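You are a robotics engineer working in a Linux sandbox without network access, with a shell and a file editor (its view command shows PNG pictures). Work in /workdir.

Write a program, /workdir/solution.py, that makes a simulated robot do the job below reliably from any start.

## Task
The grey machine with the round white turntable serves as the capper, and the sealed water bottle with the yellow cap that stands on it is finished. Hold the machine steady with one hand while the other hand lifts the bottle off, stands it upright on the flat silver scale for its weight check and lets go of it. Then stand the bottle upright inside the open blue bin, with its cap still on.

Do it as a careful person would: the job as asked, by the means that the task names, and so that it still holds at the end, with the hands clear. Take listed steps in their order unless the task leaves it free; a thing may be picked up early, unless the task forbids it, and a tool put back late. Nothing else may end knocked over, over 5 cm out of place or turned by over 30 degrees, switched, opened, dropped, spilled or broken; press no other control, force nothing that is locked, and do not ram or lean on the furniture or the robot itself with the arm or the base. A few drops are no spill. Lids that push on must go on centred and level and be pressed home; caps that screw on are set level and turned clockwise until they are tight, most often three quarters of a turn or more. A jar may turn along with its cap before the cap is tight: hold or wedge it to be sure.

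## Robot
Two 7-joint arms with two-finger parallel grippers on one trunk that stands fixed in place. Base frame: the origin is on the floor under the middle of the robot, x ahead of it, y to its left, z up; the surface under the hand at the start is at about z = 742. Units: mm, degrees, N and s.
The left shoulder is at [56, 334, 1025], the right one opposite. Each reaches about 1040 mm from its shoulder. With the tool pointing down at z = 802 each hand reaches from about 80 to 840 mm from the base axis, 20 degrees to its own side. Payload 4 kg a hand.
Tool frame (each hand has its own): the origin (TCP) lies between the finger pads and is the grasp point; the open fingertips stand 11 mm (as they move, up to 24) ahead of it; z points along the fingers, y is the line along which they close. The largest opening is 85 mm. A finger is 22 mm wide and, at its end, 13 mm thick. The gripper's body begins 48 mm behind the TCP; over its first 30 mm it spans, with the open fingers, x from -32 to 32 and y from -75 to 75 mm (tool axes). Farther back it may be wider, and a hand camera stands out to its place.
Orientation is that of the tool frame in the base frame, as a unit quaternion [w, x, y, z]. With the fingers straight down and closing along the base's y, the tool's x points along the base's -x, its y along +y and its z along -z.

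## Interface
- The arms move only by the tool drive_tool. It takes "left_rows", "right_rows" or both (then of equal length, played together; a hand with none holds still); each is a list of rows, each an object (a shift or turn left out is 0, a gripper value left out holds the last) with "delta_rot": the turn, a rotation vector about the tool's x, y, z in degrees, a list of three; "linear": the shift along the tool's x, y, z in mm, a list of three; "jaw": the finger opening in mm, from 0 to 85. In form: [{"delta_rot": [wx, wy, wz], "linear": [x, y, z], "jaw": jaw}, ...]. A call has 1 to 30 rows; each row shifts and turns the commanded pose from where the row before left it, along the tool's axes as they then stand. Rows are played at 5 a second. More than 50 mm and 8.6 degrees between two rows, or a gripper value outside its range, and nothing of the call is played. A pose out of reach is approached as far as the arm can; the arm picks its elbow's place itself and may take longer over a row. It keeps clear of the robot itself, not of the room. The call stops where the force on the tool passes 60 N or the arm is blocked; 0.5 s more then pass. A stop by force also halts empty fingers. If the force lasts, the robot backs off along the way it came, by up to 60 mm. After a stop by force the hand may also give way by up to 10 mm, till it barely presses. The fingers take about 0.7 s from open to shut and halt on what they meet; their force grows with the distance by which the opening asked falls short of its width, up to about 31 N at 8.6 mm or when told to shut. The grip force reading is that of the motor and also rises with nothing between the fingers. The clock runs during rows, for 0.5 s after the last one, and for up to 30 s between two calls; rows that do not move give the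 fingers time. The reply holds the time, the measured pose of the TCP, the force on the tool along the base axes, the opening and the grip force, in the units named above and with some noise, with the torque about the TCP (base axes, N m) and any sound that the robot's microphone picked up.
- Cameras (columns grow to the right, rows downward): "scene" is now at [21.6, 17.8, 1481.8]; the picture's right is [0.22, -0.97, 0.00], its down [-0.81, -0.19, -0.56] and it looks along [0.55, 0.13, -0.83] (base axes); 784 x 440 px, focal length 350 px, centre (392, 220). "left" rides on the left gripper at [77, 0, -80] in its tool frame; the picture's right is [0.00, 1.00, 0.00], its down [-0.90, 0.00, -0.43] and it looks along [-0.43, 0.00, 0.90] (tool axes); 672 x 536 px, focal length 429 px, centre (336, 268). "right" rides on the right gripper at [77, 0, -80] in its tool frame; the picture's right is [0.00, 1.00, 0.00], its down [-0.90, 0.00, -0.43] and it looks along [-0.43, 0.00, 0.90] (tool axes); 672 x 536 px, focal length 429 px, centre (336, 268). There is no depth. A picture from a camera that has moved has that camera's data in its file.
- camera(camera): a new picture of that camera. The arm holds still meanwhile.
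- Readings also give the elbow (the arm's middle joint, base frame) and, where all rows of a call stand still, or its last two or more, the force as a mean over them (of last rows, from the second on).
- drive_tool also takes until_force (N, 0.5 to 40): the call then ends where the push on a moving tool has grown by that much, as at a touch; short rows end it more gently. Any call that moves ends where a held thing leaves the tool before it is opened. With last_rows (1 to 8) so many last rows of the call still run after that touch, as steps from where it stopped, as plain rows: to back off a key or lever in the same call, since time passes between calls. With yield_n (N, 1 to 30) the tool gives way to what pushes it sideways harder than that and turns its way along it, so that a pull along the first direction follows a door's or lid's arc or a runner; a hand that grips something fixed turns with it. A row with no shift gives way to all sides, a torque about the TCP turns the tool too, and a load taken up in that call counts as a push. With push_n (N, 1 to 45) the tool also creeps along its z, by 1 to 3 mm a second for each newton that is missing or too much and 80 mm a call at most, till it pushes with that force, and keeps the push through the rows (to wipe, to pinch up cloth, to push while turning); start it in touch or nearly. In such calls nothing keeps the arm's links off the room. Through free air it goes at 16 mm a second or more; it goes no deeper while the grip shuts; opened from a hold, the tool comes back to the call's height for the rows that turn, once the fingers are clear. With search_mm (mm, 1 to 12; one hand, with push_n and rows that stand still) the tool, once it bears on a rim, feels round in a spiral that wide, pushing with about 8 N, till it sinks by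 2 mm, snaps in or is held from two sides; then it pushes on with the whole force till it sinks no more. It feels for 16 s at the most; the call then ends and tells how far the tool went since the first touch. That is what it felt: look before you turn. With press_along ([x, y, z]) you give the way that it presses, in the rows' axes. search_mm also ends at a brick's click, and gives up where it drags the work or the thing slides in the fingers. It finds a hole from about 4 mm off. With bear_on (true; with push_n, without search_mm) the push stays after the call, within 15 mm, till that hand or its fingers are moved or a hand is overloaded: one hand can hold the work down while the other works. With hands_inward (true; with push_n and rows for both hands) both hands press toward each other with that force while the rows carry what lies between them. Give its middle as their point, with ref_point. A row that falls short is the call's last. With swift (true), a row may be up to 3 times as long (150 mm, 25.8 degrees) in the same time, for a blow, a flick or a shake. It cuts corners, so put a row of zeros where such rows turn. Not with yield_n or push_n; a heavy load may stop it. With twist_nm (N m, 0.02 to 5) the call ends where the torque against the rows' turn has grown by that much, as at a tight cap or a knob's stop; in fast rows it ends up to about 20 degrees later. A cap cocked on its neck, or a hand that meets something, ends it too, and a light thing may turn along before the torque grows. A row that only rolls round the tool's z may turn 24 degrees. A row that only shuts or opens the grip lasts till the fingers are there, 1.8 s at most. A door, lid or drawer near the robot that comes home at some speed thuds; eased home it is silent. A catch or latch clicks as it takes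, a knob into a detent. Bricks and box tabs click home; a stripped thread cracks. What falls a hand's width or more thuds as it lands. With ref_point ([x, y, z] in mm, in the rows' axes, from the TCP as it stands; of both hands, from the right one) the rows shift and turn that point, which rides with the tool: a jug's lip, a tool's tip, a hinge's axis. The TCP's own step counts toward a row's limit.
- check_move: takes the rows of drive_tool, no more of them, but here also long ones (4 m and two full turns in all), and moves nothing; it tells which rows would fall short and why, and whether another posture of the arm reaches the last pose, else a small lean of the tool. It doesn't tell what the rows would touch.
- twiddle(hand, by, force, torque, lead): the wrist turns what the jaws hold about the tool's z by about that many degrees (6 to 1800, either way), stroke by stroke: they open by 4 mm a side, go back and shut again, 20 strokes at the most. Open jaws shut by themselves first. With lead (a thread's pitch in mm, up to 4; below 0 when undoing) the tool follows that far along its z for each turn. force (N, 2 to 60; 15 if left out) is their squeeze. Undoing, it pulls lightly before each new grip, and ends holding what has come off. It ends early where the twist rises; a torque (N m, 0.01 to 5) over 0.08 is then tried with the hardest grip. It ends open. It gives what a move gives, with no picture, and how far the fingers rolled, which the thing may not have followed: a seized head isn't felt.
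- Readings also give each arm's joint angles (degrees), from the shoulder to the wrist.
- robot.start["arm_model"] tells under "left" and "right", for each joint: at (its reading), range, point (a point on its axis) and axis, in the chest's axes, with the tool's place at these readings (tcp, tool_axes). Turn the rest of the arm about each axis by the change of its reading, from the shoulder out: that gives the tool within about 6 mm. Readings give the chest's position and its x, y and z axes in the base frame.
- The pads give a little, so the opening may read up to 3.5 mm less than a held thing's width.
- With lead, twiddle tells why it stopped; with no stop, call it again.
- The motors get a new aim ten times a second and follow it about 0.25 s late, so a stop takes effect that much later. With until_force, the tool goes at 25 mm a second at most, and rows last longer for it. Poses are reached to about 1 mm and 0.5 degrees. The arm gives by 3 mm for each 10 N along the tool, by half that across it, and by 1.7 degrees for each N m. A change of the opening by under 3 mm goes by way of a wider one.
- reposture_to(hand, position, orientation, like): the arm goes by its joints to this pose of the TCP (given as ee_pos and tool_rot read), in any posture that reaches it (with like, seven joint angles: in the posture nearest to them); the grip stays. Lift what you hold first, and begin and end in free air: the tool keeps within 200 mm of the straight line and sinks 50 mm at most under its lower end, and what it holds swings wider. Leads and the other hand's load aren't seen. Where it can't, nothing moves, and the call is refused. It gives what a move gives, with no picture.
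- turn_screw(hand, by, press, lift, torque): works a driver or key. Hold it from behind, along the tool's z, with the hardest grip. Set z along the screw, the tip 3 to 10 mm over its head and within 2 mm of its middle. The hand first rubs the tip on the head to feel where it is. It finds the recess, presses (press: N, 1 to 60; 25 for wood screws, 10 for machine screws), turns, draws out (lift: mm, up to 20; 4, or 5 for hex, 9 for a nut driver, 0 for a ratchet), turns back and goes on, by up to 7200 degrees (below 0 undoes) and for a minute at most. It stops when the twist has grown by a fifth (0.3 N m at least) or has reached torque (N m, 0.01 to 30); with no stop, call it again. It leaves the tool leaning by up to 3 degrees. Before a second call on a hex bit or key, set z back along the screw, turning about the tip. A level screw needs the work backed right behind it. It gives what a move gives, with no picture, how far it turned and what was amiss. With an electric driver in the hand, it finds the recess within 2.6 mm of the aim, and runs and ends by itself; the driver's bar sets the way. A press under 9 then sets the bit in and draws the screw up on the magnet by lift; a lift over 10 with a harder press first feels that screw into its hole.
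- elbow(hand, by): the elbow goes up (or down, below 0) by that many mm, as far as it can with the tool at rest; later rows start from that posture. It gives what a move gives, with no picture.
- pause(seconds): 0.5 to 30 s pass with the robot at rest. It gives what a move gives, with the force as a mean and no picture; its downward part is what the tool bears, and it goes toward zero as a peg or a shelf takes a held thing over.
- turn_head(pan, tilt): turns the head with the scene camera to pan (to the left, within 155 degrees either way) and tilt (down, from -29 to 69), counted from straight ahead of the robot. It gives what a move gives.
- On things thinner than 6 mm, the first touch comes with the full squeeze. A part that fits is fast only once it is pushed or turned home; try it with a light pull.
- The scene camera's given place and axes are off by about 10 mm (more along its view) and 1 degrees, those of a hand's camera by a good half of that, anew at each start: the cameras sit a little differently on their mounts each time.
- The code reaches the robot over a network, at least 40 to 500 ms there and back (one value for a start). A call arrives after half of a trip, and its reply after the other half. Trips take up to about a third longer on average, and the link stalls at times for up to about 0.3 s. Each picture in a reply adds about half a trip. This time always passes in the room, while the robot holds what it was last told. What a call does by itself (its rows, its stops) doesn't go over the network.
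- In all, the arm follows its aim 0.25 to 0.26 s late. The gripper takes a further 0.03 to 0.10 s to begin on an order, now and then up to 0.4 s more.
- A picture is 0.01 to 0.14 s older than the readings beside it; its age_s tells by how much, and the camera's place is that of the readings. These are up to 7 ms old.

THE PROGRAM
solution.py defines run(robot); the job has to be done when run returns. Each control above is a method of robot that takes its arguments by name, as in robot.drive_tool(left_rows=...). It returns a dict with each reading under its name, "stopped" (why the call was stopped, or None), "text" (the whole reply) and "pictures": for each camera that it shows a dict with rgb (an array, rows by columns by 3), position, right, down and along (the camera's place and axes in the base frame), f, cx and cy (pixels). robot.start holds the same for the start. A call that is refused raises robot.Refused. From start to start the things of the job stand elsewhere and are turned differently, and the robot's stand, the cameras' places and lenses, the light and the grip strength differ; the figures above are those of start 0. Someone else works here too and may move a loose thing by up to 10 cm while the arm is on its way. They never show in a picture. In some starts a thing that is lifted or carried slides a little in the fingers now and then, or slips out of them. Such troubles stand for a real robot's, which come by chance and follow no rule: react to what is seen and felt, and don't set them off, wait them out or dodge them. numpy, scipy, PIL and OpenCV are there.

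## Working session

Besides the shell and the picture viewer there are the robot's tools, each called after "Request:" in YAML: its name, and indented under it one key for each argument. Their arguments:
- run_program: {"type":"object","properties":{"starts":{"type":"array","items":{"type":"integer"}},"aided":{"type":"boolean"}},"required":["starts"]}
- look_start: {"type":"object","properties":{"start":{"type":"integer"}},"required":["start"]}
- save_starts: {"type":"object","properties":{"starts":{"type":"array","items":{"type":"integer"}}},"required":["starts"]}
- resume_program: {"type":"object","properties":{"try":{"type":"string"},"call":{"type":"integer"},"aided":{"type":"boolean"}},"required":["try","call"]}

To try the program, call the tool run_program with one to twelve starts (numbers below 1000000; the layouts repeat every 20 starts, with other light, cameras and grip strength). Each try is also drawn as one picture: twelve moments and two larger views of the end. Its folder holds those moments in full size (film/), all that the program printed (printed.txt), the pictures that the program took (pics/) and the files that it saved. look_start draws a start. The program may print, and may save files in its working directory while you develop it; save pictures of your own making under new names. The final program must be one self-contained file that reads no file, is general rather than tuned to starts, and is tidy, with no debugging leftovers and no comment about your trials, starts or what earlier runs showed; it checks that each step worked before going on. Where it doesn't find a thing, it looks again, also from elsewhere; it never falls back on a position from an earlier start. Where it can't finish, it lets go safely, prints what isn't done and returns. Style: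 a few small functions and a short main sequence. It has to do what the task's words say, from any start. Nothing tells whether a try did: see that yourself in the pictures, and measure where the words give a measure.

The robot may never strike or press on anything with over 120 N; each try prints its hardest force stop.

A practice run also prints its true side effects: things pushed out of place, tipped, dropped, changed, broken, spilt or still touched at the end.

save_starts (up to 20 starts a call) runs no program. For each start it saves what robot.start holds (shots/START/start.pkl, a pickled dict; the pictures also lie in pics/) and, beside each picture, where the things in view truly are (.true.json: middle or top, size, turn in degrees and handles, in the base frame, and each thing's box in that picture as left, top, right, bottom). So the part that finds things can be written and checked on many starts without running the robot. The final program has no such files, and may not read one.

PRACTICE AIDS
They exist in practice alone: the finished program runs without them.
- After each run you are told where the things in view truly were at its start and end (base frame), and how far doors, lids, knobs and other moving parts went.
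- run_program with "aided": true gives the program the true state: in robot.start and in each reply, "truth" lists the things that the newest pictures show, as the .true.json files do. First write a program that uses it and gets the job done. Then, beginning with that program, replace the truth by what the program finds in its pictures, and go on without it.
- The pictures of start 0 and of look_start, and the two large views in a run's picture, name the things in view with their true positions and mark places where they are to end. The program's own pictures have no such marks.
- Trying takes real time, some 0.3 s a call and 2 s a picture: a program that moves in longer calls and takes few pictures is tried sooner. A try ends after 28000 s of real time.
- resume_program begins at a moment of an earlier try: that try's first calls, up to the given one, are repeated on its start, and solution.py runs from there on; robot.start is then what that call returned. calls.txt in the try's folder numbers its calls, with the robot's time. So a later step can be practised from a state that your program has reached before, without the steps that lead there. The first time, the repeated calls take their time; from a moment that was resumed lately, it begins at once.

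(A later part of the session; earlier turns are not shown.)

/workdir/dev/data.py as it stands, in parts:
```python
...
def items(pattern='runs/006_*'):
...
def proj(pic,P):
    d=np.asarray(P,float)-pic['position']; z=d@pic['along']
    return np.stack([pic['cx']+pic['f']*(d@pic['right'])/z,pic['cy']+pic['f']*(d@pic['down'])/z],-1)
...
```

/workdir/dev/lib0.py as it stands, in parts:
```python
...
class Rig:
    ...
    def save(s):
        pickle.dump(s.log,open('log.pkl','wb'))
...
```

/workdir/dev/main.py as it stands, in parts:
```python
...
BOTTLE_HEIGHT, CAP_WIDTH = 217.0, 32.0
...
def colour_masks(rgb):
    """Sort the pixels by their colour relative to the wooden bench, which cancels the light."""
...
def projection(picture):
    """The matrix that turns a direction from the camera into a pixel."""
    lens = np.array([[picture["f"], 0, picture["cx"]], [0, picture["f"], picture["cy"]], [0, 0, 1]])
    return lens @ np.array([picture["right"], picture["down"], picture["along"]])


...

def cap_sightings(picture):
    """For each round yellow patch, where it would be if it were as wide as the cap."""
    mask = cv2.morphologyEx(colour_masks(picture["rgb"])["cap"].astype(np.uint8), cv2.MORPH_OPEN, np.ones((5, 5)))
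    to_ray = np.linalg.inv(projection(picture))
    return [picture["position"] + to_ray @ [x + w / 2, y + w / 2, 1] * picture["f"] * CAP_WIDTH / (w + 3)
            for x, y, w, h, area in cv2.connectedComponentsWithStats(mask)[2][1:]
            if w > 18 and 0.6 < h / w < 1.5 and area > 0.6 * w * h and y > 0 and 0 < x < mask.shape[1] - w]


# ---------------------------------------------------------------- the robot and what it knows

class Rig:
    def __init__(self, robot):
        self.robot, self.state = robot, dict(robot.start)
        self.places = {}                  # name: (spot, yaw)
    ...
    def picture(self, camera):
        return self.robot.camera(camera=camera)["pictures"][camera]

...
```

```bash
cd /workdir && cat > /tmp/t.py <<'E'
import sys,pickle; sys.path.insert(0,'dev')
import main as M, numpy as np, cv2, data, collections
R=collections.defaultdict(list)
for pat in ('runs/008*','runs/006*'):
  for i,it in enumerate(data.items(pat)):
    if it['cam']!='left' or 'lid' not in it['T']: continue
    p=it['pic']; c=np.array(it['T']['lid']['centre'])
    u=data.proj(p,c); d=(c-p['position'])@p['along']
    if d<0 or not(30<u[0]<640 and 30<u[1]<520): continue
    m=M.colour_masks(p['rgb'])['cap'].astype(np.uint8)
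    m=cv2.morphologyEx(m,cv2.MORPH_CLOSE,np.ones((9,3))); m=cv2.morphologyEx(m,cv2.MORPH_OPEN,np.ones((5,5)))
    st=cv2.connectedComponentsWithStats(m)[2][1:]
    st=[s for s in st if s[2]>18 and abs(s[0]+s[2]/2-u[0])<60 and abs(s[1]+s[3]/2-u[1])<80]
    if not st: print('none',it['run'],it['tag']); continue
    x,y,w,h,a=max(st,key=lambda s:s[4]); k=d/p['f']
    R[it['tag'] or f"v{(i)%2}"].append((it['run'][-2:],(x+w/2-u[0])*k,(y-u[1])*k,(y+h-u[1])*k,w*k,h/w,a/w/h))
for t,v in R.items():
    print(t)
    for e in v[:8]: print('   ',e[0],np.round(e[1:],2))
E
python3 /tmp/t.py | head -120
```

```text
v0
    41 [ -1.32 -16.67  15.4   27.89   1.15   0.83]
    41 [ -1.68 -16.47  15.69  28.66   1.12   0.8 ]
    41 [ -1.7  -15.85  16.38  28.73   1.12   0.82]
    41 [ -1.01 -15.89  15.66  28.75   1.1    0.83]
    41 [ -1.53 -16.46  15.33  28.26   1.12   0.84]
    43 [ -2.86 -15.03  14.11  28.45   1.02   0.84]
    43 [ -3.27 -15.35  13.41  28.06   1.02   0.86]
    43 [ -3.06 -14.9   13.8   28.     1.02   0.87]
v1
    41 [-1.65 -8.68 15.7  29.85  0.82  0.64]
    41 [-1.34 -6.21 15.27 29.48  0.73  0.73]
    41 [-1.6  -6.25 15.72 29.57  0.74  0.71]
    41 [-1.7  -6.34 15.6  29.53  0.74  0.72]
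    41 [-1.43 -9.26 15.64 29.97  0.83  0.65]
    43 [-2.35 -3.37 18.73 31.02  0.71  0.65]
    43 [-2.97 -3.66 18.64 30.72  0.73  0.65]
    43 [-2.53 -3.54 18.78 30.9   0.72  0.64]
near150
    21 [ -6.04 -18.89  10.95  28.73   1.04   0.84]
    22 [  0.96 -17.22  13.76  29.87   1.04   0.84]
    23 [  2.75 -14.17  15.29  27.78   1.06   0.86]
    24 [ 0.1  -8.47 22.4  29.77  1.04  0.81]
    25 [  4.54 -13.92  18.14  30.96   1.04   0.83]
    26 [  3.69 -15.2   15.08  28.08   1.08   0.83]
    28 [ 0.36 -9.93 21.13 28.84  1.08  0.84]
    29 [ 2.58 -8.34 22.67 28.24  1.1   0.86]
near60
    21 [ -5.81 -20.3   10.5   28.65   1.08   0.83]
    22 [ -0.7  -18.35  14.27  30.44   1.07   0.83]
    23 [  2.27 -16.25  14.42  28.14   1.09   0.82]
    24 [  0.28 -10.42  22.16  31.12   1.05   0.82]
    25 [  4.77 -13.92  20.01  32.11   1.06   0.82]
    26 [  2.69 -16.65  14.88  29.72   1.06   0.81]
    28 [ -0.51 -10.87  21.65  29.66   1.1    0.82]
    29 [  4.42 -10.12  22.62  30.23   1.08   0.82]
near4
    21 [ -5.43 -21.93   9.43  28.66   1.09   0.77]
    22 [ -1.89 -19.61  14.96  31.9    1.08   0.71]
    23 [  1.9  -18.74  12.15  28.42   1.09   0.77]
    24 [  0.64 -11.88  23.94  32.14   1.11   0.71]
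    25 [  5.47 -14.14  23.29  33.49   1.12   0.69]
    26 [  2.08 -18.74  14.24  29.61   1.11   0.71]
    28 [ -1.1  -13.14  15.95  31.53   0.92   0.76]
    29 [  5.49 -11.76  18.6   31.57   0.96   0.77]
lift
    21 [ -5.98 -21.67   8.67  29.12   1.04   0.73]
    22 [ -2.05 -18.73  11.75  32.19   0.95   0.75]
    23 [  2.1  -18.6   11.91  28.52   1.07   0.7 ]
    24 [  0.73 -11.31  17.95  32.22   0.91   0.78]
    25 [  5.05 -13.53  17.2   33.69   0.91   0.79]
    26 [  1.41 -18.05  12.21  30.02   1.01   0.73]
    28 [ -1.94 -12.32  16.49  31.27   0.92   0.79]
    29 [  5.39 -11.42  17.81  31.68   0.92   0.77]
over
    21 [ -5.8  -21.66   9.84  29.04   1.08   0.79]
    22 [ -2.15 -18.92  15.19  31.7    1.08   0.78]
    23 [  2.22 -17.79  12.53  28.59   1.06   0.76]
    24 [  0.81 -10.95  24.13  32.14   1.09   0.74]
    25 [  5.47 -12.67  20.78  33.45   1.     0.75]
    26 [  1.64 -17.76  14.77  30.1    1.08   0.79]
    28 [ -2.06 -12.37  22.13  31.3    1.1    0.7 ]
    29 [  5.1  -10.82  23.59  30.73   1.12   0.75]
down
    21 [ -6.44 -21.52  10.22  29.28   1.08   0.78]
    22 [ -1.9  -18.33  15.99  32.13   1.07   0.76]
    23 [  2.07 -18.54  11.93  28.5    1.07   0.75]
    24 [  0.43 -11.44  23.68  31.92   1.1    0.73]
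    25 [  5.57 -12.8   20.28  33.81   0.98   0.74]
    26 [  1.39 -18.27  14.11  30.21   1.07   0.78]
    28 [ -1.97 -12.89  16.59  31.2    0.94   0.8 ]
    29 [  4.76 -10.88  22.24  30.67   1.08   0.74]
free
    21 [ -6.27 -21.29  10.6   28.95   1.1    0.8 ]
    22 [ -1.33 -17.29  16.3   30.27   1.11   0.82]
    23 [  1.32 -17.08  14.07  29.89   1.04   0.74]
    24 [ 1.000e-02 -9.800e+00  2.399e+01  3.170e+01  1.070e+00  7.900e-01]
    25 [  4.31 -13.66  20.54  31.29   1.09   0.81]
    26 [  2.5  -17.54  14.79  30.28   1.07   0.79]
    28 [ -0.23 -11.06  22.39  30.94   1.08   0.8 ]
    29 [ 3.1  -9.81 23.58 31.71  1.05  0.79]
above130
    21 [ -7.24 -22.32   6.05  28.37   1.     0.78]
    22 [ -0.46 -19.77   9.12  29.39   0.98   0.79]
    23 [  1.81 -17.28  10.61  27.39   1.02   0.8 ]
    24 [ -1.66 -11.04  18.18  28.72   1.02   0.8 ]
    25 [  3.57 -16.98  13.2   30.19   1.     0.8 ]
    26 [  1.94 -19.08   9.14  28.22   1.     0.81]
    28 [ -1.02 -13.06  16.17  29.23   1.     0.78]
    29 [  1.66 -12.28  17.1   28.88   1.02   0.79]
above60
    21 [ -6.46 -22.46   5.91  29.08   0.98   0.8 ]
    22 [ -1.6  -20.16   9.96  30.81   0.98   0.79]
    23 [  1.59 -19.1    9.56  28.31   1.01   0.79]
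    24 [ -0.99 -13.24  17.95  30.84   1.01   0.78]
    25 [  4.51 -17.06  15.07  31.78   1.01   0.8 ]
    26 [  1.81 -20.27   9.84  29.42   1.02   0.78]
    28 [ -1.34 -13.79  16.92  30.35   1.01   0.79]
    29 [  3.34 -13.69  17.77  30.42   1.03   0.79]
above0
    21 [ -5.95 -25.94   6.55  29.39   1.11   0.79]
    22 [ -2.72 -22.65  13.13  32.27   1.11   0.79]
    23 [  2.61 -23.22   8.26  29.24   1.08   0.77]
    24 [ -0.76 -15.58  21.09  32.7    1.12   0.78]
    25 [  4.55 -18.06  20.23  34.28   1.12   0.75]
    26 [  1.23 -22.52  11.34  30.72   1.1    0.78]
    28 [ -1.63 -16.63  19.8   32.26   1.13   0.79]
    29 [  4.95 -16.02  20.71  32.45   1.13   0.79]
lift2
    21 [ -6.16 -26.12   6.53  30.21   1.08   0.77]
    22 [ -2.79 -22.56  13.4   33.09   1.09   0.77]
    23 [  2.29 -23.33   8.16  28.34   1.11   0.77]
    24 [ -0.86 -15.29  21.36  32.85   1.12   0.78]
    25 [  4.86 -17.86  20.59  34.67   1.11   0.76]
    26 [  1.18 -22.43  11.14  30.66   1.09   0.78]
    28 [ -1.88 -17.2   19.26  32.9    1.11   0.77]
    29 [  5.83 -15.68  20.99  32.6    1.12   0.78]
overbin
    21 [ -6.32 -26.76   5.61  29.93   1.08   0.76]
    22 [ -2.29 -23.38  12.08  33.04   1.07   0.77]
```

```bash
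cd /workdir && python3 - <<'E'
s=open('dev/main.py').read()
a=s.index('def cap_sightings'); b=s.index('# ---------------------------------------------------------------- the robot and')
s=s[:a]+'''def cap_sightings(picture):
    """For each round yellow patch, where it would be if it were as wide as the cap."""
    mask = colour_masks(picture["rgb"])["cap"].astype(np.uint8)
    mask = cv2.morphologyEx(cv2.morphologyEx(mask, cv2.MORPH_CLOSE, np.ones((9, 3))), cv2.MORPH_OPEN, np.ones((5, 5)))
    to_ray, points = np.linalg.inv(projection(picture)), []
    for x, y, w, h, area in cv2.connectedComponentsWithStats(mask)[2][1:]:
        if w > 18 and 0.5 < h / w < 1.5 and area > 0.5 * w * h and y > 0 and 0 < x < mask.shape[1] - w:
            top = min(y, y + h - 1.07 * w)            # glare may have whitened the top face
            ray = to_ray @ [x + w / 2, top + w / 2, 1]
            points.append(picture["position"] + ray * picture["f"] * CAP_WIDTH / (w + 3))
    return points


'''+s[b:]
open('dev/main.py','w').write(s)
E
cat dev/main.py dev/wrap.py > solution.py
```

```text
(no output)
```

Request:
run_program:
  starts: [41,43]
  aided: true

```text
start 41: the program ran to its end; ended at 118 s after 74 calls; force stops 0; side effects: none; picture: runs/009_start41/film.png
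truly, at the start (base frame, mm): turntable scanner middle [873.0, -200.0, 874.0], turned 180.0 degrees; water bottle middle [860.0, -200.0, 906.0], turned 180.0 degrees; bench scale pan top [653.0, 30.0, 758.0], turned -90.0 degrees; parts bin top [349.0, 79.0, 744.0], turned 94.0 degrees; nut bin middle [349.0, 79.0, 802.0], turned 94.0 degrees; bench scale tare button middle [549.0, -25.0, 759.0], slid to -0.0 (shut 0.0, open 2.0); pad of test slips middle [615.0, 260.0, 744.0], turned -88.0 degrees; bench scale middle [635.0, 30.0, 749.0], turned -90.0 degrees; bench sponge middle [600.0, -170.0, 756.0]; gauge plunger middle [875.0, 175.0, 1063.0], slid to -0.0 (shut 0.0, open 85.0)
truly, at the end (base frame, mm): turntable scanner middle [873.0, -200.0, 874.0], turned 180.0 degrees; water bottle middle [340.0, 74.0, 850.0], turned 171.0 degrees; lid middle [340.0, 74.0, 954.0], turned 171.0 degrees; nut bin middle [349.0, 79.0, 802.0], turned 94.0 degrees; flat plug middle [578.0, -425.0, 745.0], turned -124.0 degrees; power lead middle [557.0, -580.0, 745.0]; data lead middle [535.0, -619.0, 744.0]; barrel plug middle [633.0, -443.0, 745.0], turned -138.0 degrees; red lead middle [584.0, -720.0, 745.0]; bench scale tare button middle [549.0, -25.0, 759.0], slid to -0.0 (shut 0.0, open 2.0); data lead plug middle [606.0, -755.0, 745.0], turned -179.0 degrees
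truly, parts that move: bench scale tare button slides from 0 (shut) to 2 (open) mm: -0 at the start, -0 to -0 on the way, -0 at the end; gauge plunger slides from 0 (shut) to 85 (open) mm: -0 at the start, -0 to -0 on the way, -0 at the end; scanner run key slides from 0 (shut) to 2 (open) mm: -0 at the start, -0 to -0 on the way, -0 at the end; gauge zero key slides from 0 (shut) to 2 (open) mm: -0 at the start, -0 to -0 on the way, -0 at the end; lens flap turns from 0 (shut) to 120 (open) degrees: 0 at the start, 0 to 0.5 on the way, 0.5 at the end; scanner platter turns from 0 (shut) to 360 (open) degrees: -0 at the start, -0 to 0.1 on the way, 0.1 at the end; gauge power key slides from 0 (shut) to 2 (open) mm: -0 at the start, -0 to -0 on the way, -0 at the end
Done: the bottle was weighed and stands in the bin.

start 43: the program ran to its end; ended at 164 s after 115 calls; force stops 0; side effects: none; picture: runs/009_start43/film.png
truly, at the start (base frame, mm): turntable scanner middle [823.0, -100.0, 874.0], turned 180.0 degrees; water bottle middle [810.0, -100.0, 906.0], turned 180.0 degrees; bench scale pan top [603.0, 130.0, 758.0], turned -90.0 degrees; parts bin top [337.0, 196.0, 744.0], turned 5.0 degrees; nut bin middle [337.0, 196.0, 802.0], turned 5.0 degrees; pad of test slips middle [565.0, 360.0, 744.0], turned -88.0 degrees; bench scale middle [585.0, 130.0, 749.0], turned -90.0 degrees; bench scale tare button middle [499.0, 75.0, 759.0], slid to -0.0 (shut 0.0, open 2.0); gauge plunger middle [825.0, 275.0, 1063.0], slid to -0.0 (shut 0.0, open 85.0); bench sponge middle [550.0, -70.0, 756.0]; lid middle [810.0, -100.0, 1009.0], turned 180.0 degrees; gauge zero key middle [759.0, 215.0, 761.0], slid to -0.0 (shut 0.0, open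 2.0); gauge power key middle [759.0, 335.0, 761.0], slid to -0.0 (shut 0.0, open 2.0); batch slip middle [570.0, 510.0, 740.0]; flat plug middle [528.0, -325.0, 745.0], turned -124.0 degrees; scanner run key middle [697.0, -14.0, 791.0], slid to -0.0 (shut 0.0, open 2.0)
truly, at the end (base frame, mm): turntable scanner middle [823.0, -100.0, 874.0], turned 180.0 degrees; water bottle middle [331.0, 204.0, 850.0], turned 165.0 degrees; bench scale pan top [603.0, 130.0, 758.0], turned -90.0 degrees; parts bin top [337.0, 196.0, 744.0], turned 5.0 degrees; lid middle [331.0, 204.0, 954.0], turned 165.0 degrees; nut bin middle [337.0, 196.0, 802.0], turned 5.0 degrees; power lead middle [507.0, -480.0, 745.0]; data lead middle [486.0, -519.0, 744.0]; bench scale tare button middle [499.0, 75.0, 759.0], slid to -0.0 (shut 0.0, open 2.0); lead sleeve middle [495.0, -617.0, 745.0], turned -177.0 degrees; red lead middle [534.0, -620.0, 745.0]; flat plug middle [528.0, -325.0, 745.0], turned -124.0 degrees; barrel plug middle [583.0, -343.0, 745.0], turned -138.0 degrees; power lead plug middle [572.0, -632.0, 745.0], turned 157.0 degrees; data lead plug middle [556.0, -655.0, 745.0], turned -179.0 degrees; bench scale middle [585.0, 130.0, 749.0], turned -90.0 degrees
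truly, parts that move: bench scale tare button slides from 0 (shut) to 2 (open) mm: -0 at the start, -0 to -0 on the way, -0 at the end; gauge plunger slides from 0 (shut) to 85 (open) mm: -0 at the start, -0 to -0 on the way, -0 at the end; gauge zero key slides from 0 (shut) to 2 (open) mm: -0 at the start, -0 to -0 on the way, -0 at the end; gauge power key slides from 0 (shut) to 2 (open) mm: -0 at the start, -0 to -0 on the way, -0 at the end; scanner run key slides from 0 (shut) to 2 (open) mm: -0 at the start, -0 to -0 on the way, -0 at the end; scanner platter turns from 0 (shut) to 360 (open) degrees: -0 at the start, -0 to -0 on the way, -0 at the end; lens flap turns from 0 (shut) to 120 (open) degrees: 0 at the start, 0 to 0.5 on the way, 0.5 at the end
On the way to the bin: the bottle is not to be seen standing upright.
On the way to the bin: the bottle is not to be seen standing upright.
On the way to the bin: the bottle is not to be seen standing upright.
On the way to the bin: the bottle is not to be seen standing upright.
On the way to the bin: the bottle is not to be seen standing upright.
Not done (it failed five times): stand the bottle in the bin.
```

```bash
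cd /workdir && cat runs/009_start41/out.txt; cat runs/009_start43/out.txt | head -40; ls runs/009_start43/pics/*png | tail -24 | head -8
```

```text
20.4 #4 locate('machine', 'scene') -> True (([ 854., -220.]), (0)) true [873.0, -200.0, 874.0] 180.0
20.4 #5 locate('scale', 'scene') -> True (([630.,  12.]), (0)) true None None
20.4 #6 locate('bin', 'scene') -> True (([314.,  64.]), (3)) true None None
26.9 #8 locate('scale', 'left') -> True (([638.,  28.]), (0)) true [635.0, 30.0, 749.0] -90.0
26.9 #9 locate('scale', 'scene') -> True (([630.,  12.]), (0)) true [635.0, 30.0, 749.0] -90.0
32.6 #12 locate('machine', 'right') -> True (([ 862., -196.]), (0)) true [873.0, -200.0, 874.0] 180.0
42.1 #17 see_cap() -> [ 860.8 -199.5 1016. ] cap [ 862. -204. 1016.] true [860.0, -200.0, 1009.0] tcp [ 710.4 -102.7 1129.8]
45.1 #19 see_cap() -> [ 861.3 -199.4 1016. ] cap [ 860.8 -199.5 1016. ] true [860.0, -200.0, 1009.0] tcp [ 836.6 -117.  1027.5]
48.0 #21 see_cap() -> [ 860.6 -198.  1016. ] cap [ 860.8 -199.5 1016. ] true [860.0, -200.0, 1009.0] tcp [ 788.3 -152.3 1026.1]
48.0 #21 sight_cap((-33.54112398992716), 17) -> [1.6 1.7 0. ] cap [ 859.  -199.6 1016. ] true [860.0, -200.0, 1009.0] tcp [ 788.3 -152.3 1026.1]
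49.4 #23 see_cap() -> [ 860.9 -198.6 1016. ] cap [ 859.  -199.6 1016. ] true [860.0, -200.0, 1009.0] tcp [ 819.5 -174.2 1012.4]
51.0 #25 see_cap() -> [ 862.4 -199.9 1016. ] cap [ 859.  -199.6 1016. ] true [860.0, -200.0, 1009.0] tcp [ 856.9 -196.6  999.9]
52.8 #26 force('right',) -> 10.5 
54.4 #27 force() -> -0.1 
59.9 #31 force() -> -3.5 
59.9 #31 pick_bottle() -> 17 
59.9 #32 hang() -> 201.17011066402205 cap [ 859.  -199.6 1016. ] true [866.0, -202.0, 1035.0] tcp [ 862.2 -199.3 1025.6]
63.3 #34 locate('scale', 'scene') -> True (([638.,  28.]), (0)) true [635.0, 30.0, 749.0] -90.0
63.3 #35 hang() -> 201.2818795714286 cap [ 656.    28.  1028.2] true [660.0, 24.0, 1038.0] tcp [ 655.1   26.9 1029.3]
71.4 #38 set_down(758.0,) -> True 
75.4 #40 see_cap() -> [664.2  22.7 975. ] cap [655.1  26.9 975. ] true [657.0, 23.0, 968.0] tcp [ 677.7   15.6 1124.7]
75.4 #41 locate('scale', 'left') -> True (([642.,  32.]), (-3)) true [635.0, 30.0, 749.0] -90.0
83.4 #45 locate('bin', 'scene') -> True (([314.,  80.]), (3)) true None None
85.5 #47 see_cap() -> [663.5  23.6 975. ] cap [664.2  22.7 975. ] true [657.0, 23.0, 968.0] tcp [ 655.7   26.5 1129.9]
87.7 #49 see_cap() -> [660.4  19.8 975. ] cap [663.5  23.6 975. ] true [657.0, 23.0, 968.0] tcp [ 650.7   53.2 1043.8]
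89.9 #51 see_cap() -> [662.8  22.9 975. ] cap [663.5  23.6 975. ] true [657.0, 23.0, 968.0] tcp [ 637.1   38.1 1044.4]
89.9 #51 sight_cap((-27.070133264789767), 70) -> [ 5.6 -1.7  0. ] cap [657.3  24.7 975. ] true [657.0, 23.0, 968.0] tcp [ 637.1   38.1 1044.4]
91.3 #53 see_cap() -> [662.5  22.7 975. ] cap [657.3  24.7 975. ] true [657.0, 23.0, 968.0] tcp [ 641.8   31.6 1000.5]
92.8 #55 see_cap() -> [663.9  22.  975. ] cap [657.3  24.7 975. ] true [657.0, 23.0, 968.0] tcp [656.3  25.3 959.4]
94.6 #56 force() -> 0.5 
99.8 #60 force() -> -3.9 
99.8 #60 pick_bottle() -> 70 
99.8 #61 hang() -> 201.0 cap [657.3  24.7 975. ] true [657.0, 25.0, 993.0] tcp [655.6  25.6 984. ]
105.0 #64 locate('bin', 'left') -> True (([338.,  76.]), (3)) true [349.0, 79.0, 802.0] 94.0
105.0 #65 hang() -> 201.4087632742575 cap [ 314.   80. 1081.] true [317.0, 79.0, 1089.0] tcp [ 314.8   80.7 1080.4]
106.4 #67 locate('bin', 'left') -> True (([342.,  76.]), (3)) true [349.0, 79.0, 802.0] 94.0
106.4 #68 hang() -> 201.62344967436456 cap [ 338.    76.  1081.4] true [339.0, 74.0, 1091.0] tcp [ 338.    75.5 1081.9]
116.2 #71 set_down(744.0,) -> True 
117.4 #73 see_cap() -> [345.9  71.1 961. ] cap [338.   75.5 961. ] true [340.0, 74.0, 954.0] tcp [ 358.6   56.7 1130.7]
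117.4 #74 locate('bin', 'left') -> True (([346.,  76.]), (3)) true [349.0, 79.0, 802.0] 94.0
21.0 #4 locate('machine', 'scene') -> True (([818., -96.]), (0)) true [823.0, -100.0, 874.0] 180.0
21.0 #5 locate('scale', 'scene') -> True (([586., 128.]), (0)) true None None
21.0 #6 locate('bin', 'scene') -> True (([326., 192.]), (-84)) true [337.0, 196.0, 802.0] 5.0
24.3 #8 locate('scale', 'left') -> True (([590., 136.]), (0)) true [585.0, 130.0, 749.0] -90.0
24.3 #9 locate('scale', 'scene') -> True (([586., 128.]), (0)) true [585.0, 130.0, 749.0] -90.0
30.5 #12 locate('machine', 'right') -> True (([822., -92.]), (0)) true [823.0, -100.0, 874.0] 180.0
39.1 #17 see_cap() -> [ 813.   -97.7 1016. ] cap [ 822.  -88. 1016.] true [810.0, -100.0, 1009.0] tcp [ 661.8   -1.3 1130.1]
41.8 #19 see_cap() -> [ 810.9  -94.9 1016. ] cap [ 813.   -97.7 1016. ] true [810.0, -100.0, 1009.0] tcp [ 783.   -17.2 1025.7]
44.8 #21 see_cap() -> [ 807.3  -96.7 1016. ] cap [ 813.   -97.7 1016. ] true [810.0, -100.0, 1009.0] tcp [ 739.1  -52.5 1026.2]
44.8 #21 sight_cap((-29.694608568528718), 17) -> [-4.3  4.1  0. ] cap [ 811.7 -100.8 1016. ] true [810.0, -100.0, 1009.0] tcp [ 739.1  -52.5 1026.2]
46.2 #23 see_cap() -> [ 807.9  -97.8 1016. ] cap [ 811.7 -100.8 1016. ] true [810.0, -100.0, 1009.0] tcp [ 769.6  -78.5 1012.4]
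48.6 #25 see_cap() -> [ 811.5 -100.8 1016. ] cap [ 811.7 -100.8 1016. ] true [810.0, -100.0, 1009.0] tcp [810.  -98.5 999.6]
50.5 #26 force('right',) -> 10.0 
52.1 #27 force() -> -0.8 
57.2 #31 force() -> -3.6 
57.2 #31 pick_bottle() -> 17 
57.2 #32 hang() -> 203.41020542588132 cap [ 811.7 -100.8 1016. ] true [814.0, -100.0, 1036.0] tcp [ 813.8 -100.2 1028. ]
60.7 #34 locate('scale', 'scene') -> True (([590., 136.]), (0)) true [585.0, 130.0, 749.0] -90.0
60.7 #35 hang() -> 206.04326078398913 cap [ 608.   136.  1030.4] true [609.0, 132.0, 1039.0] tcp [ 608.4  132.2 1031.6]
68.0 #38 set_down(758.0,) -> True 
71.0 #40 see_cap() -> [613.3 136.1 975. ] cap [608.4 132.2 975. ] true [608.0, 135.0, 968.0] tcp [ 635.6  123.8 1126.7]
71.0 #41 locate('scale', 'left') -> True (([590., 136.]), (0)) true [585.0, 130.0, 749.0] -90.0
79.4 #45 locate('bin', 'scene') -> True (([330., 204.]), (-84)) true None None
80.7 #47 see_cap() -> [614.  136.2 975. ] cap [613.3 136.1 975. ] true [608.0, 135.0, 968.0] tcp [ 639.7  126.6 1128.8]
82.9 #49 see_cap() -> [612.1 133.2 975. ] cap [614.  136.2 975. ] true [608.0, 135.0, 968.0] tcp [ 603.   152.3 1047.2]
85.1 #51 see_cap() -> [612.7 135.4 975. ] cap [614.  136.2 975. ] true [608.0, 135.0, 968.0] tcp [ 597.   141.5 1047.7]
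85.1 #51 sight_cap((-19.52010453734896), 78) -> [3.4 0.2 0. ] cap [609.3 135.2 975. ] true [608.0, 135.0, 968.0] tcp [ 597.   141.5 1047.7]
86.6 #53 see_cap() -> [612.5 134.4 975. ] cap [609.3 135.2 975. ] true [608.0, 135.0, 968.0] tcp [ 601.9  139.  1003.9]
88.2 #55 see_cap() -> [613.  133.6 975. ] cap [609.3 135.2 975. ] true [608.0, 135.0, 968.0] tcp [607.8 135.6 957.1]
90.0 #56 force() -> -0.1 
94.9 #60 force() -> -4.1 
94.9 #60 pick_bottle() -> 78 
94.9 #61 hang() -> 201.0 cap [609.3 135.2 975. ] true [608.0, 135.0, 994.0] tcp [607.1 135.1 983.3]
99.6 #64 locate('bin', 'left') -> True (([334., 200.]), (-84)) true [337.0, 196.0, 802.0] 5.0
99.6 #65 hang() -> 201.18246208266703 cap [ 330.  204. 1081.] true [328.0, 204.0, 1089.0] tcp [ 327.   203.9 1078.4]
109.7 #68 set_down(744.0,) -> True 
110.9 #70 see_cap() -> None cap [327.  203.9 961. ] true [331.0, 204.0, 954.0] tcp [ 352.9  191.9 1128.7]
113.9 #72 see_cap() -> None cap [327.  203.9 961. ] true None tcp [ 662.3   -4.2 1128.4]
116.3 #74 see_cap() -> None cap [327.  203.9 961. ] true [331.0, 204.0, 954.0] tcp [ 612.8  127.  1131.2]
118.7 #76 see_cap() -> None cap [327.  203.9 961. ] true [331.0, 204.0, 954.0] tcp [ 358.5  186.5 1133.7]
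runs/009_start43/pics/071_left.png
runs/009_start43/pics/074_left.png
runs/009_start43/pics/078_left.png
runs/009_start43/pics/079_left.png
runs/009_start43/pics/085_left.png
runs/009_start43/pics/088_left.png
runs/009_start43/pics/090_left.png
runs/009_start43/pics/092_left.png
```

```bash
cd /workdir && cat > /tmp/t.py <<'E'
import sys,pickle; sys.path.insert(0,'dev')
import main as M, numpy as np, cv2
from PIL import Image
ims=[]
for d,i in (('runs/009_start43',69),('runs/009_start41',72)):
    log=pickle.load(open(d+'/log.pkl','rb'))
    n,k,r=log[i]
    p=r['pictures']['left']
    m=M.colour_masks(p['rgb'])['cap'].astype(np.uint8)
    mo=cv2.morphologyEx(m,cv2.MORPH_OPEN,np.ones((5,5)))
    print(cv2.connectedComponentsWithStats(mo)[2][1:]); print(M.cap_sightings(p), p['position'])
    im=p['rgb'].copy(); im[cv2.morphologyEx(mo,cv2.MORPH_GRADIENT,np.ones((3,3)))>0]=(255,0,0); ims.append(im)
Image.fromarray(np.hstack(ims)).save('/tmp/m.png')
E
python3 /tmp/t.py
```

```text
[[322 271  25  14 184]
 [306 286   7  18 108]
 [321 286  19  11 124]
 [341 298   7  11  66]]
[array([295.94018996, 220.11329647, 782.40416169])] [ 406.8  166.9 1223.1]
[[ 310  266   43   45 1332]]
[array([341.98788332,  74.84220592, 937.39985896])] [ 401.8   17.4 1224.1]
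```

View /tmp/m.png

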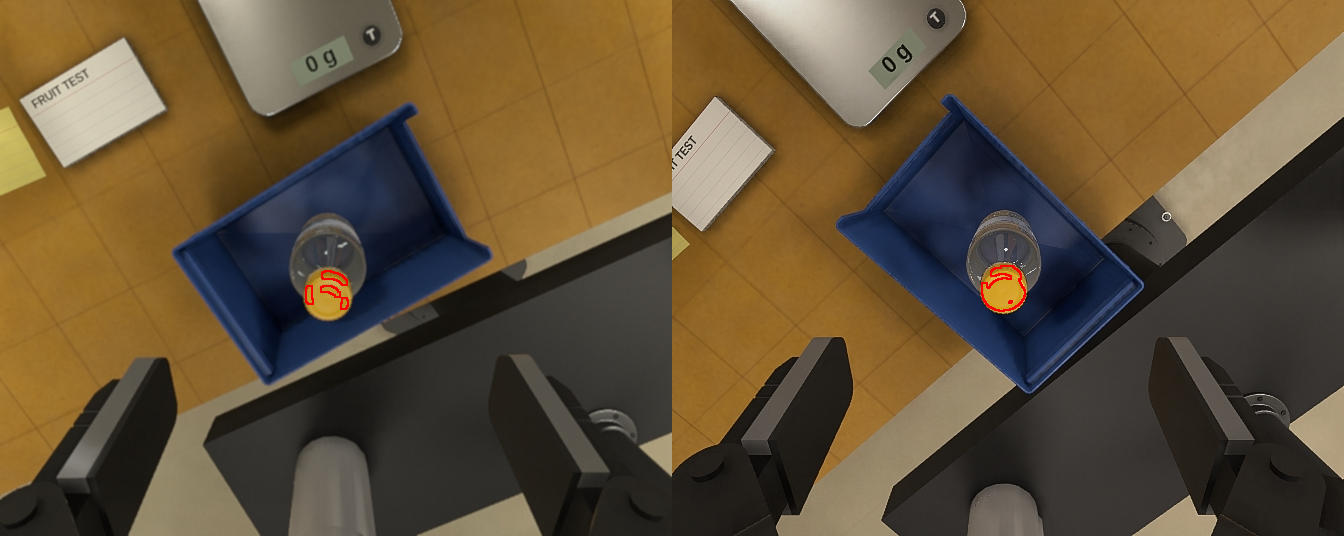

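```bash
cd /workdir && cat > /tmp/t.py <<'E'
import sys,pickle; sys.path.insert(0,'dev')
import main as M, numpy as np, cv2, data, collections
def capness(rgb):
    red, green, blue = cv2.split(np.log(cv2.GaussianBlur(rgb.astype(np.float32), (0, 0), 0.8) + 8))
    warm, yellow = red - green, green - blue
    wood = (warm > 0.08) & (yellow > 0.5) & (red > 4.2)
    warm, yellow, light = (c - np.percentile(c[wood], 40) for c in (warm, yellow, green))
    return np.clip(4*(yellow+np.maximum(light,0)-0.15),0,1)*(abs(warm)<0.22)*(yellow>-0.35)
def fit_cap(p,guess,reach=150,ev=None):
    eye=p['position']; corner=guess-[reach,reach,0]
    plane=np.column_stack([[1,0,0],[0,1,0],corner-eye])
    evidence=cv2.warpPerspective(ev.astype(np.float32),M.projection(p)@plane,(2*reach,2*reach),flags=cv2.WARP_INVERSE_MAP|cv2.INTER_LINEAR)
    for _ in range(2):
        side=(eye-guess)[:2]*H/(eye[2]-guess[2]+H)
        inside=cv2.line(np.zeros((121,121),np.float32),(60,60),tuple(int(v) for v in np.round(60+side)),1.0,30)
        border=cv2.dilate(inside,np.ones((13,13)))-inside
        score=cv2.GaussianBlur(cv2.filter2D(evidence,-1,inside/inside.sum()-border/border.sum(),borderType=cv2.BORDER_CONSTANT),(0,0),1.5)
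        _,best,_,cell=cv2.minMaxLoc(score)
        guess=corner+[*cell,0]
    s2=score.copy(); cv2.circle(s2,cell,35,0,-1)
    return guess,best,s2.max()
H=16
R=collections.defaultdict(list); ims=[];lab=[]
for pat in ('runs/009*','runs/008*','runs/006*'):
  for i,it in enumerate(data.items(pat)):
    if it['cam']!='left' or 'lid' not in it['T']: continue
    p=it['pic']; c=np.array(it['T']['lid']['centre'])+[0,0,7]
    u=data.proj(p,c); d=(c-p['position'])@p['along']
    if d<0 or not(30<u[0]<640 and 30<u[1]<520): continue
    ev=capness(p['rgb'])
    g,b,b2=fit_cap(p,c+[40,-30,0],ev=ev)
    right=np.array(p['right'])[:2]; fw=np.array([-right[1],right[0]])
    e=(g-c)[:2]
    R[it['run']].append(f"{(it['tag'] or str(int(d)))[:8]}:{e@right:.0f},{e@fw:.0f}|{b:.2f}/{b2:.2f}")
for t,v in R.items(): print(t,'  '.join(v[:26]))
E
python3 /tmp/t.py
```

```text
009_start41 292:-2,3|0.81/0.11  177:-2,5|0.79/0.50  176:-2,5|0.80/0.01  138:-2,5|0.79/0.01  98:-2,6|0.77/0.01  98:-2,6|0.72/0.01  99:-2,6|0.76/0.00  99:-2,4|0.79/0.05  256:-3,4|0.83/0.20  256:-3,4|0.83/0.20  258:-3,3|0.83/0.19  170:-2,3|0.83/0.37  171:-3,3|0.83/0.30  128:-3,3|0.80/0.24  89:-2,4|0.75/0.28  89:-2,4|0.74/0.23  89:-1,5|0.74/0.22  89:-1,4|0.74/0.09  89:-1,4|0.74/0.09  88:-1,4|0.73/0.09  88:-2,5|0.73/0.09  275:-2,4|0.82/0.14  275:-2,4|0.83/0.15
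009_start43 291:-4,3|0.80/0.20  176:-3,1|0.80/0.58  174:-2,1|0.77/0.14  135:-2,1|0.80/0.12  94:-1,3|0.72/0.07  94:-0,2|0.72/0.06  94:-1,3|0.69/0.06  94:-1,2|0.76/0.05  260:-3,2|0.83/0.34  260:-3,2|0.83/0.34  262:-3,3|0.83/0.31  171:-3,2|0.84/0.36  173:-2,2|0.83/0.32  131:-2,2|0.83/0.46  87:-1,2|0.81/0.34  88:-0,1|0.80/0.32  88:-0,1|0.78/0.30  87:-2,1|0.78/0.10  88:-1,2|0.78/0.09  274:-4,3|0.82/0.04  280:-4,2|0.82/0.05  274:-4,2|0.82/0.05  278:-4,3|0.82/0.05  274:-3,2|0.81/0.04  279:-4,3|0.82/0.05  275:-4,3|0.82/0.04
008_start41 292:-2,3|0.82/0.12  175:-2,5|0.79/0.50  293:-2,2|0.81/0.12  175:-2,5|0.79/0.50  294:-2,3|0.81/0.12  176:-2,5|0.79/0.51  294:-2,2|0.80/0.12  176:-2,5|0.79/0.51  296:-2,3|0.81/0.11  176:-1,6|0.79/0.50
008_start43 291:-3,2|0.81/0.21  177:-3,1|0.79/0.58  294:-4,2|0.80/0.17  175:-3,0|0.80/0.57  293:-4,2|0.80/0.17  179:-3,1|0.79/0.58  296:-4,2|0.80/0.17  174:-3,0|0.79/0.58  297:-4,2|0.80/0.17  178:-3,1|0.79/0.58
006_start21 near150:-7,12|0.80/0.07  near60:-6,11|0.80/0.02  near4:-5,12|0.77/0.01  lift:-6,11|0.75/0.01  over:-6,12|0.80/0.07  down:-7,11|0.79/0.09  free:-7,11|0.85/0.22  above130:-7,8|0.82/0.18  above60:-6,9|0.79/0.24  above0:-6,10|0.73/0.22  lift2:-6,10|0.74/0.25  overbin:-6,11|0.70/0.04  down2:-7,11|0.72/0.09  end:-8,7|0.82/0.07
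006_start22 near150:0,9|0.80/0.06  near60:-1,8|0.82/0.01  near4:-2,7|0.80/0.00  lift:-2,7|0.77/0.00  over:-2,7|0.82/0.05  down:-2,7|0.81/0.03  free:-2,6|0.85/0.11  above130:-0,4|0.85/0.20  above60:-2,5|0.84/0.19  above0:-3,4|0.83/0.09  lift2:-3,4|0.83/0.11  overbin:-2,6|0.82/0.12  down2:-3,4|0.82/0.02  end:-1,5|0.84/0.22
006_start23 near150:2,3|0.76/0.03  near60:2,5|0.77/0.00  near4:2,8|0.72/0.00  lift:2,8|0.69/0.00  over:2,7|0.72/0.13  down:2,9|0.73/0.03  free:2,5|0.82/0.04  above130:2,2|0.82/0.18  above60:1,4|0.77/0.28  above0:2,8|0.71/0.25  lift2:2,8|0.67/0.17  overbin:2,8|0.67/0.02  down2:2,8|0.68/0.03  end:2,2|0.80/0.03
006_start24 near150:-1,-8|0.77/0.08  near60:0,-4|0.78/0.05  near4:0,-2|0.73/0.04  lift:0,-2|0.70/0.06  over:0,-3|0.75/0.19  down:0,-1|0.76/0.10  free:-1,-6|0.83/0.16  above130:-1,-4|0.85/0.16  above60:-1,-3|0.85/0.19  above0:-0,-4|0.84/0.10  lift2:-1,-4|0.84/0.13  overbin:-1,-3|0.83/0.06  down2:-1,-3|0.84/0.12  end:-1,-4|0.85/0.10
006_start25 near150:5,2|0.81/0.05  near60:4,0|0.83/0.01  near4:5,-0|0.78/0.00  lift:5,-0|0.76/0.01  over:5,-2|0.76/0.04  down:5,-0|0.77/0.03  free:4,-0|0.85/0.16  above130:4,1|0.85/0.25  above60:4,0|0.86/0.29  above0:5,-2|0.86/0.24  lift2:5,-2|0.85/0.16  overbin:4,-3|0.85/0.02  down2:5,-3|0.86/0.09  end:4,1|0.85/0.02
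006_start26 near150:3,5|0.79/0.07  near60:2,5|0.80/0.03  near4:3,7|0.74/0.02  lift:1,7|0.72/0.03  over:2,7|0.78/0.09  down:1,7|0.78/0.08  free:2,5|0.84/0.21  above130:2,5|0.83/0.11  above60:2,5|0.81/0.13  above0:1,6|0.74/0.08  lift2:1,5|0.73/0.13  overbin:1,5|0.78/0.08  down2:1,6|0.77/0.01  end:2,4|0.83/0.07
006_start28 near150:-0,-6|0.78/0.04  near60:-1,-3|0.76/0.00  near4:-1,-0|0.72/0.00  lift:-2,-1|0.68/0.00  over:-2,-1|0.72/0.07  down:-2,-1|0.71/0.03  free:-2,-4|0.83/0.07  above130:-1,-2|0.85/0.20  above60:-1,-2|0.85/0.30  above0:-2,-2|0.84/0.25  lift2:-2,-2|0.83/0.23  overbin:-2,-1|0.82/0.07  down2:-2,-2|0.83/0.10  end:-1,-2|0.84/0.30
006_start29 near150:2,-8|0.76/0.03  near60:4,-5|0.77/0.01  near4:5,-2|0.72/0.00  lift:5,-2|0.68/0.00  over:4,-2|0.71/0.01  down:4,-2|0.70/0.00  free:2,-6|0.83/0.06  above130:1,-3|0.85/0.12  above60:3,-3|0.84/0.21  above0:4,-3|0.82/0.20  lift2:6,-4|0.82/0.21  overbin:5,-4|0.83/0.02  down2:6,-4|0.84/0.06  end:3,-3|0.85/0.04
```

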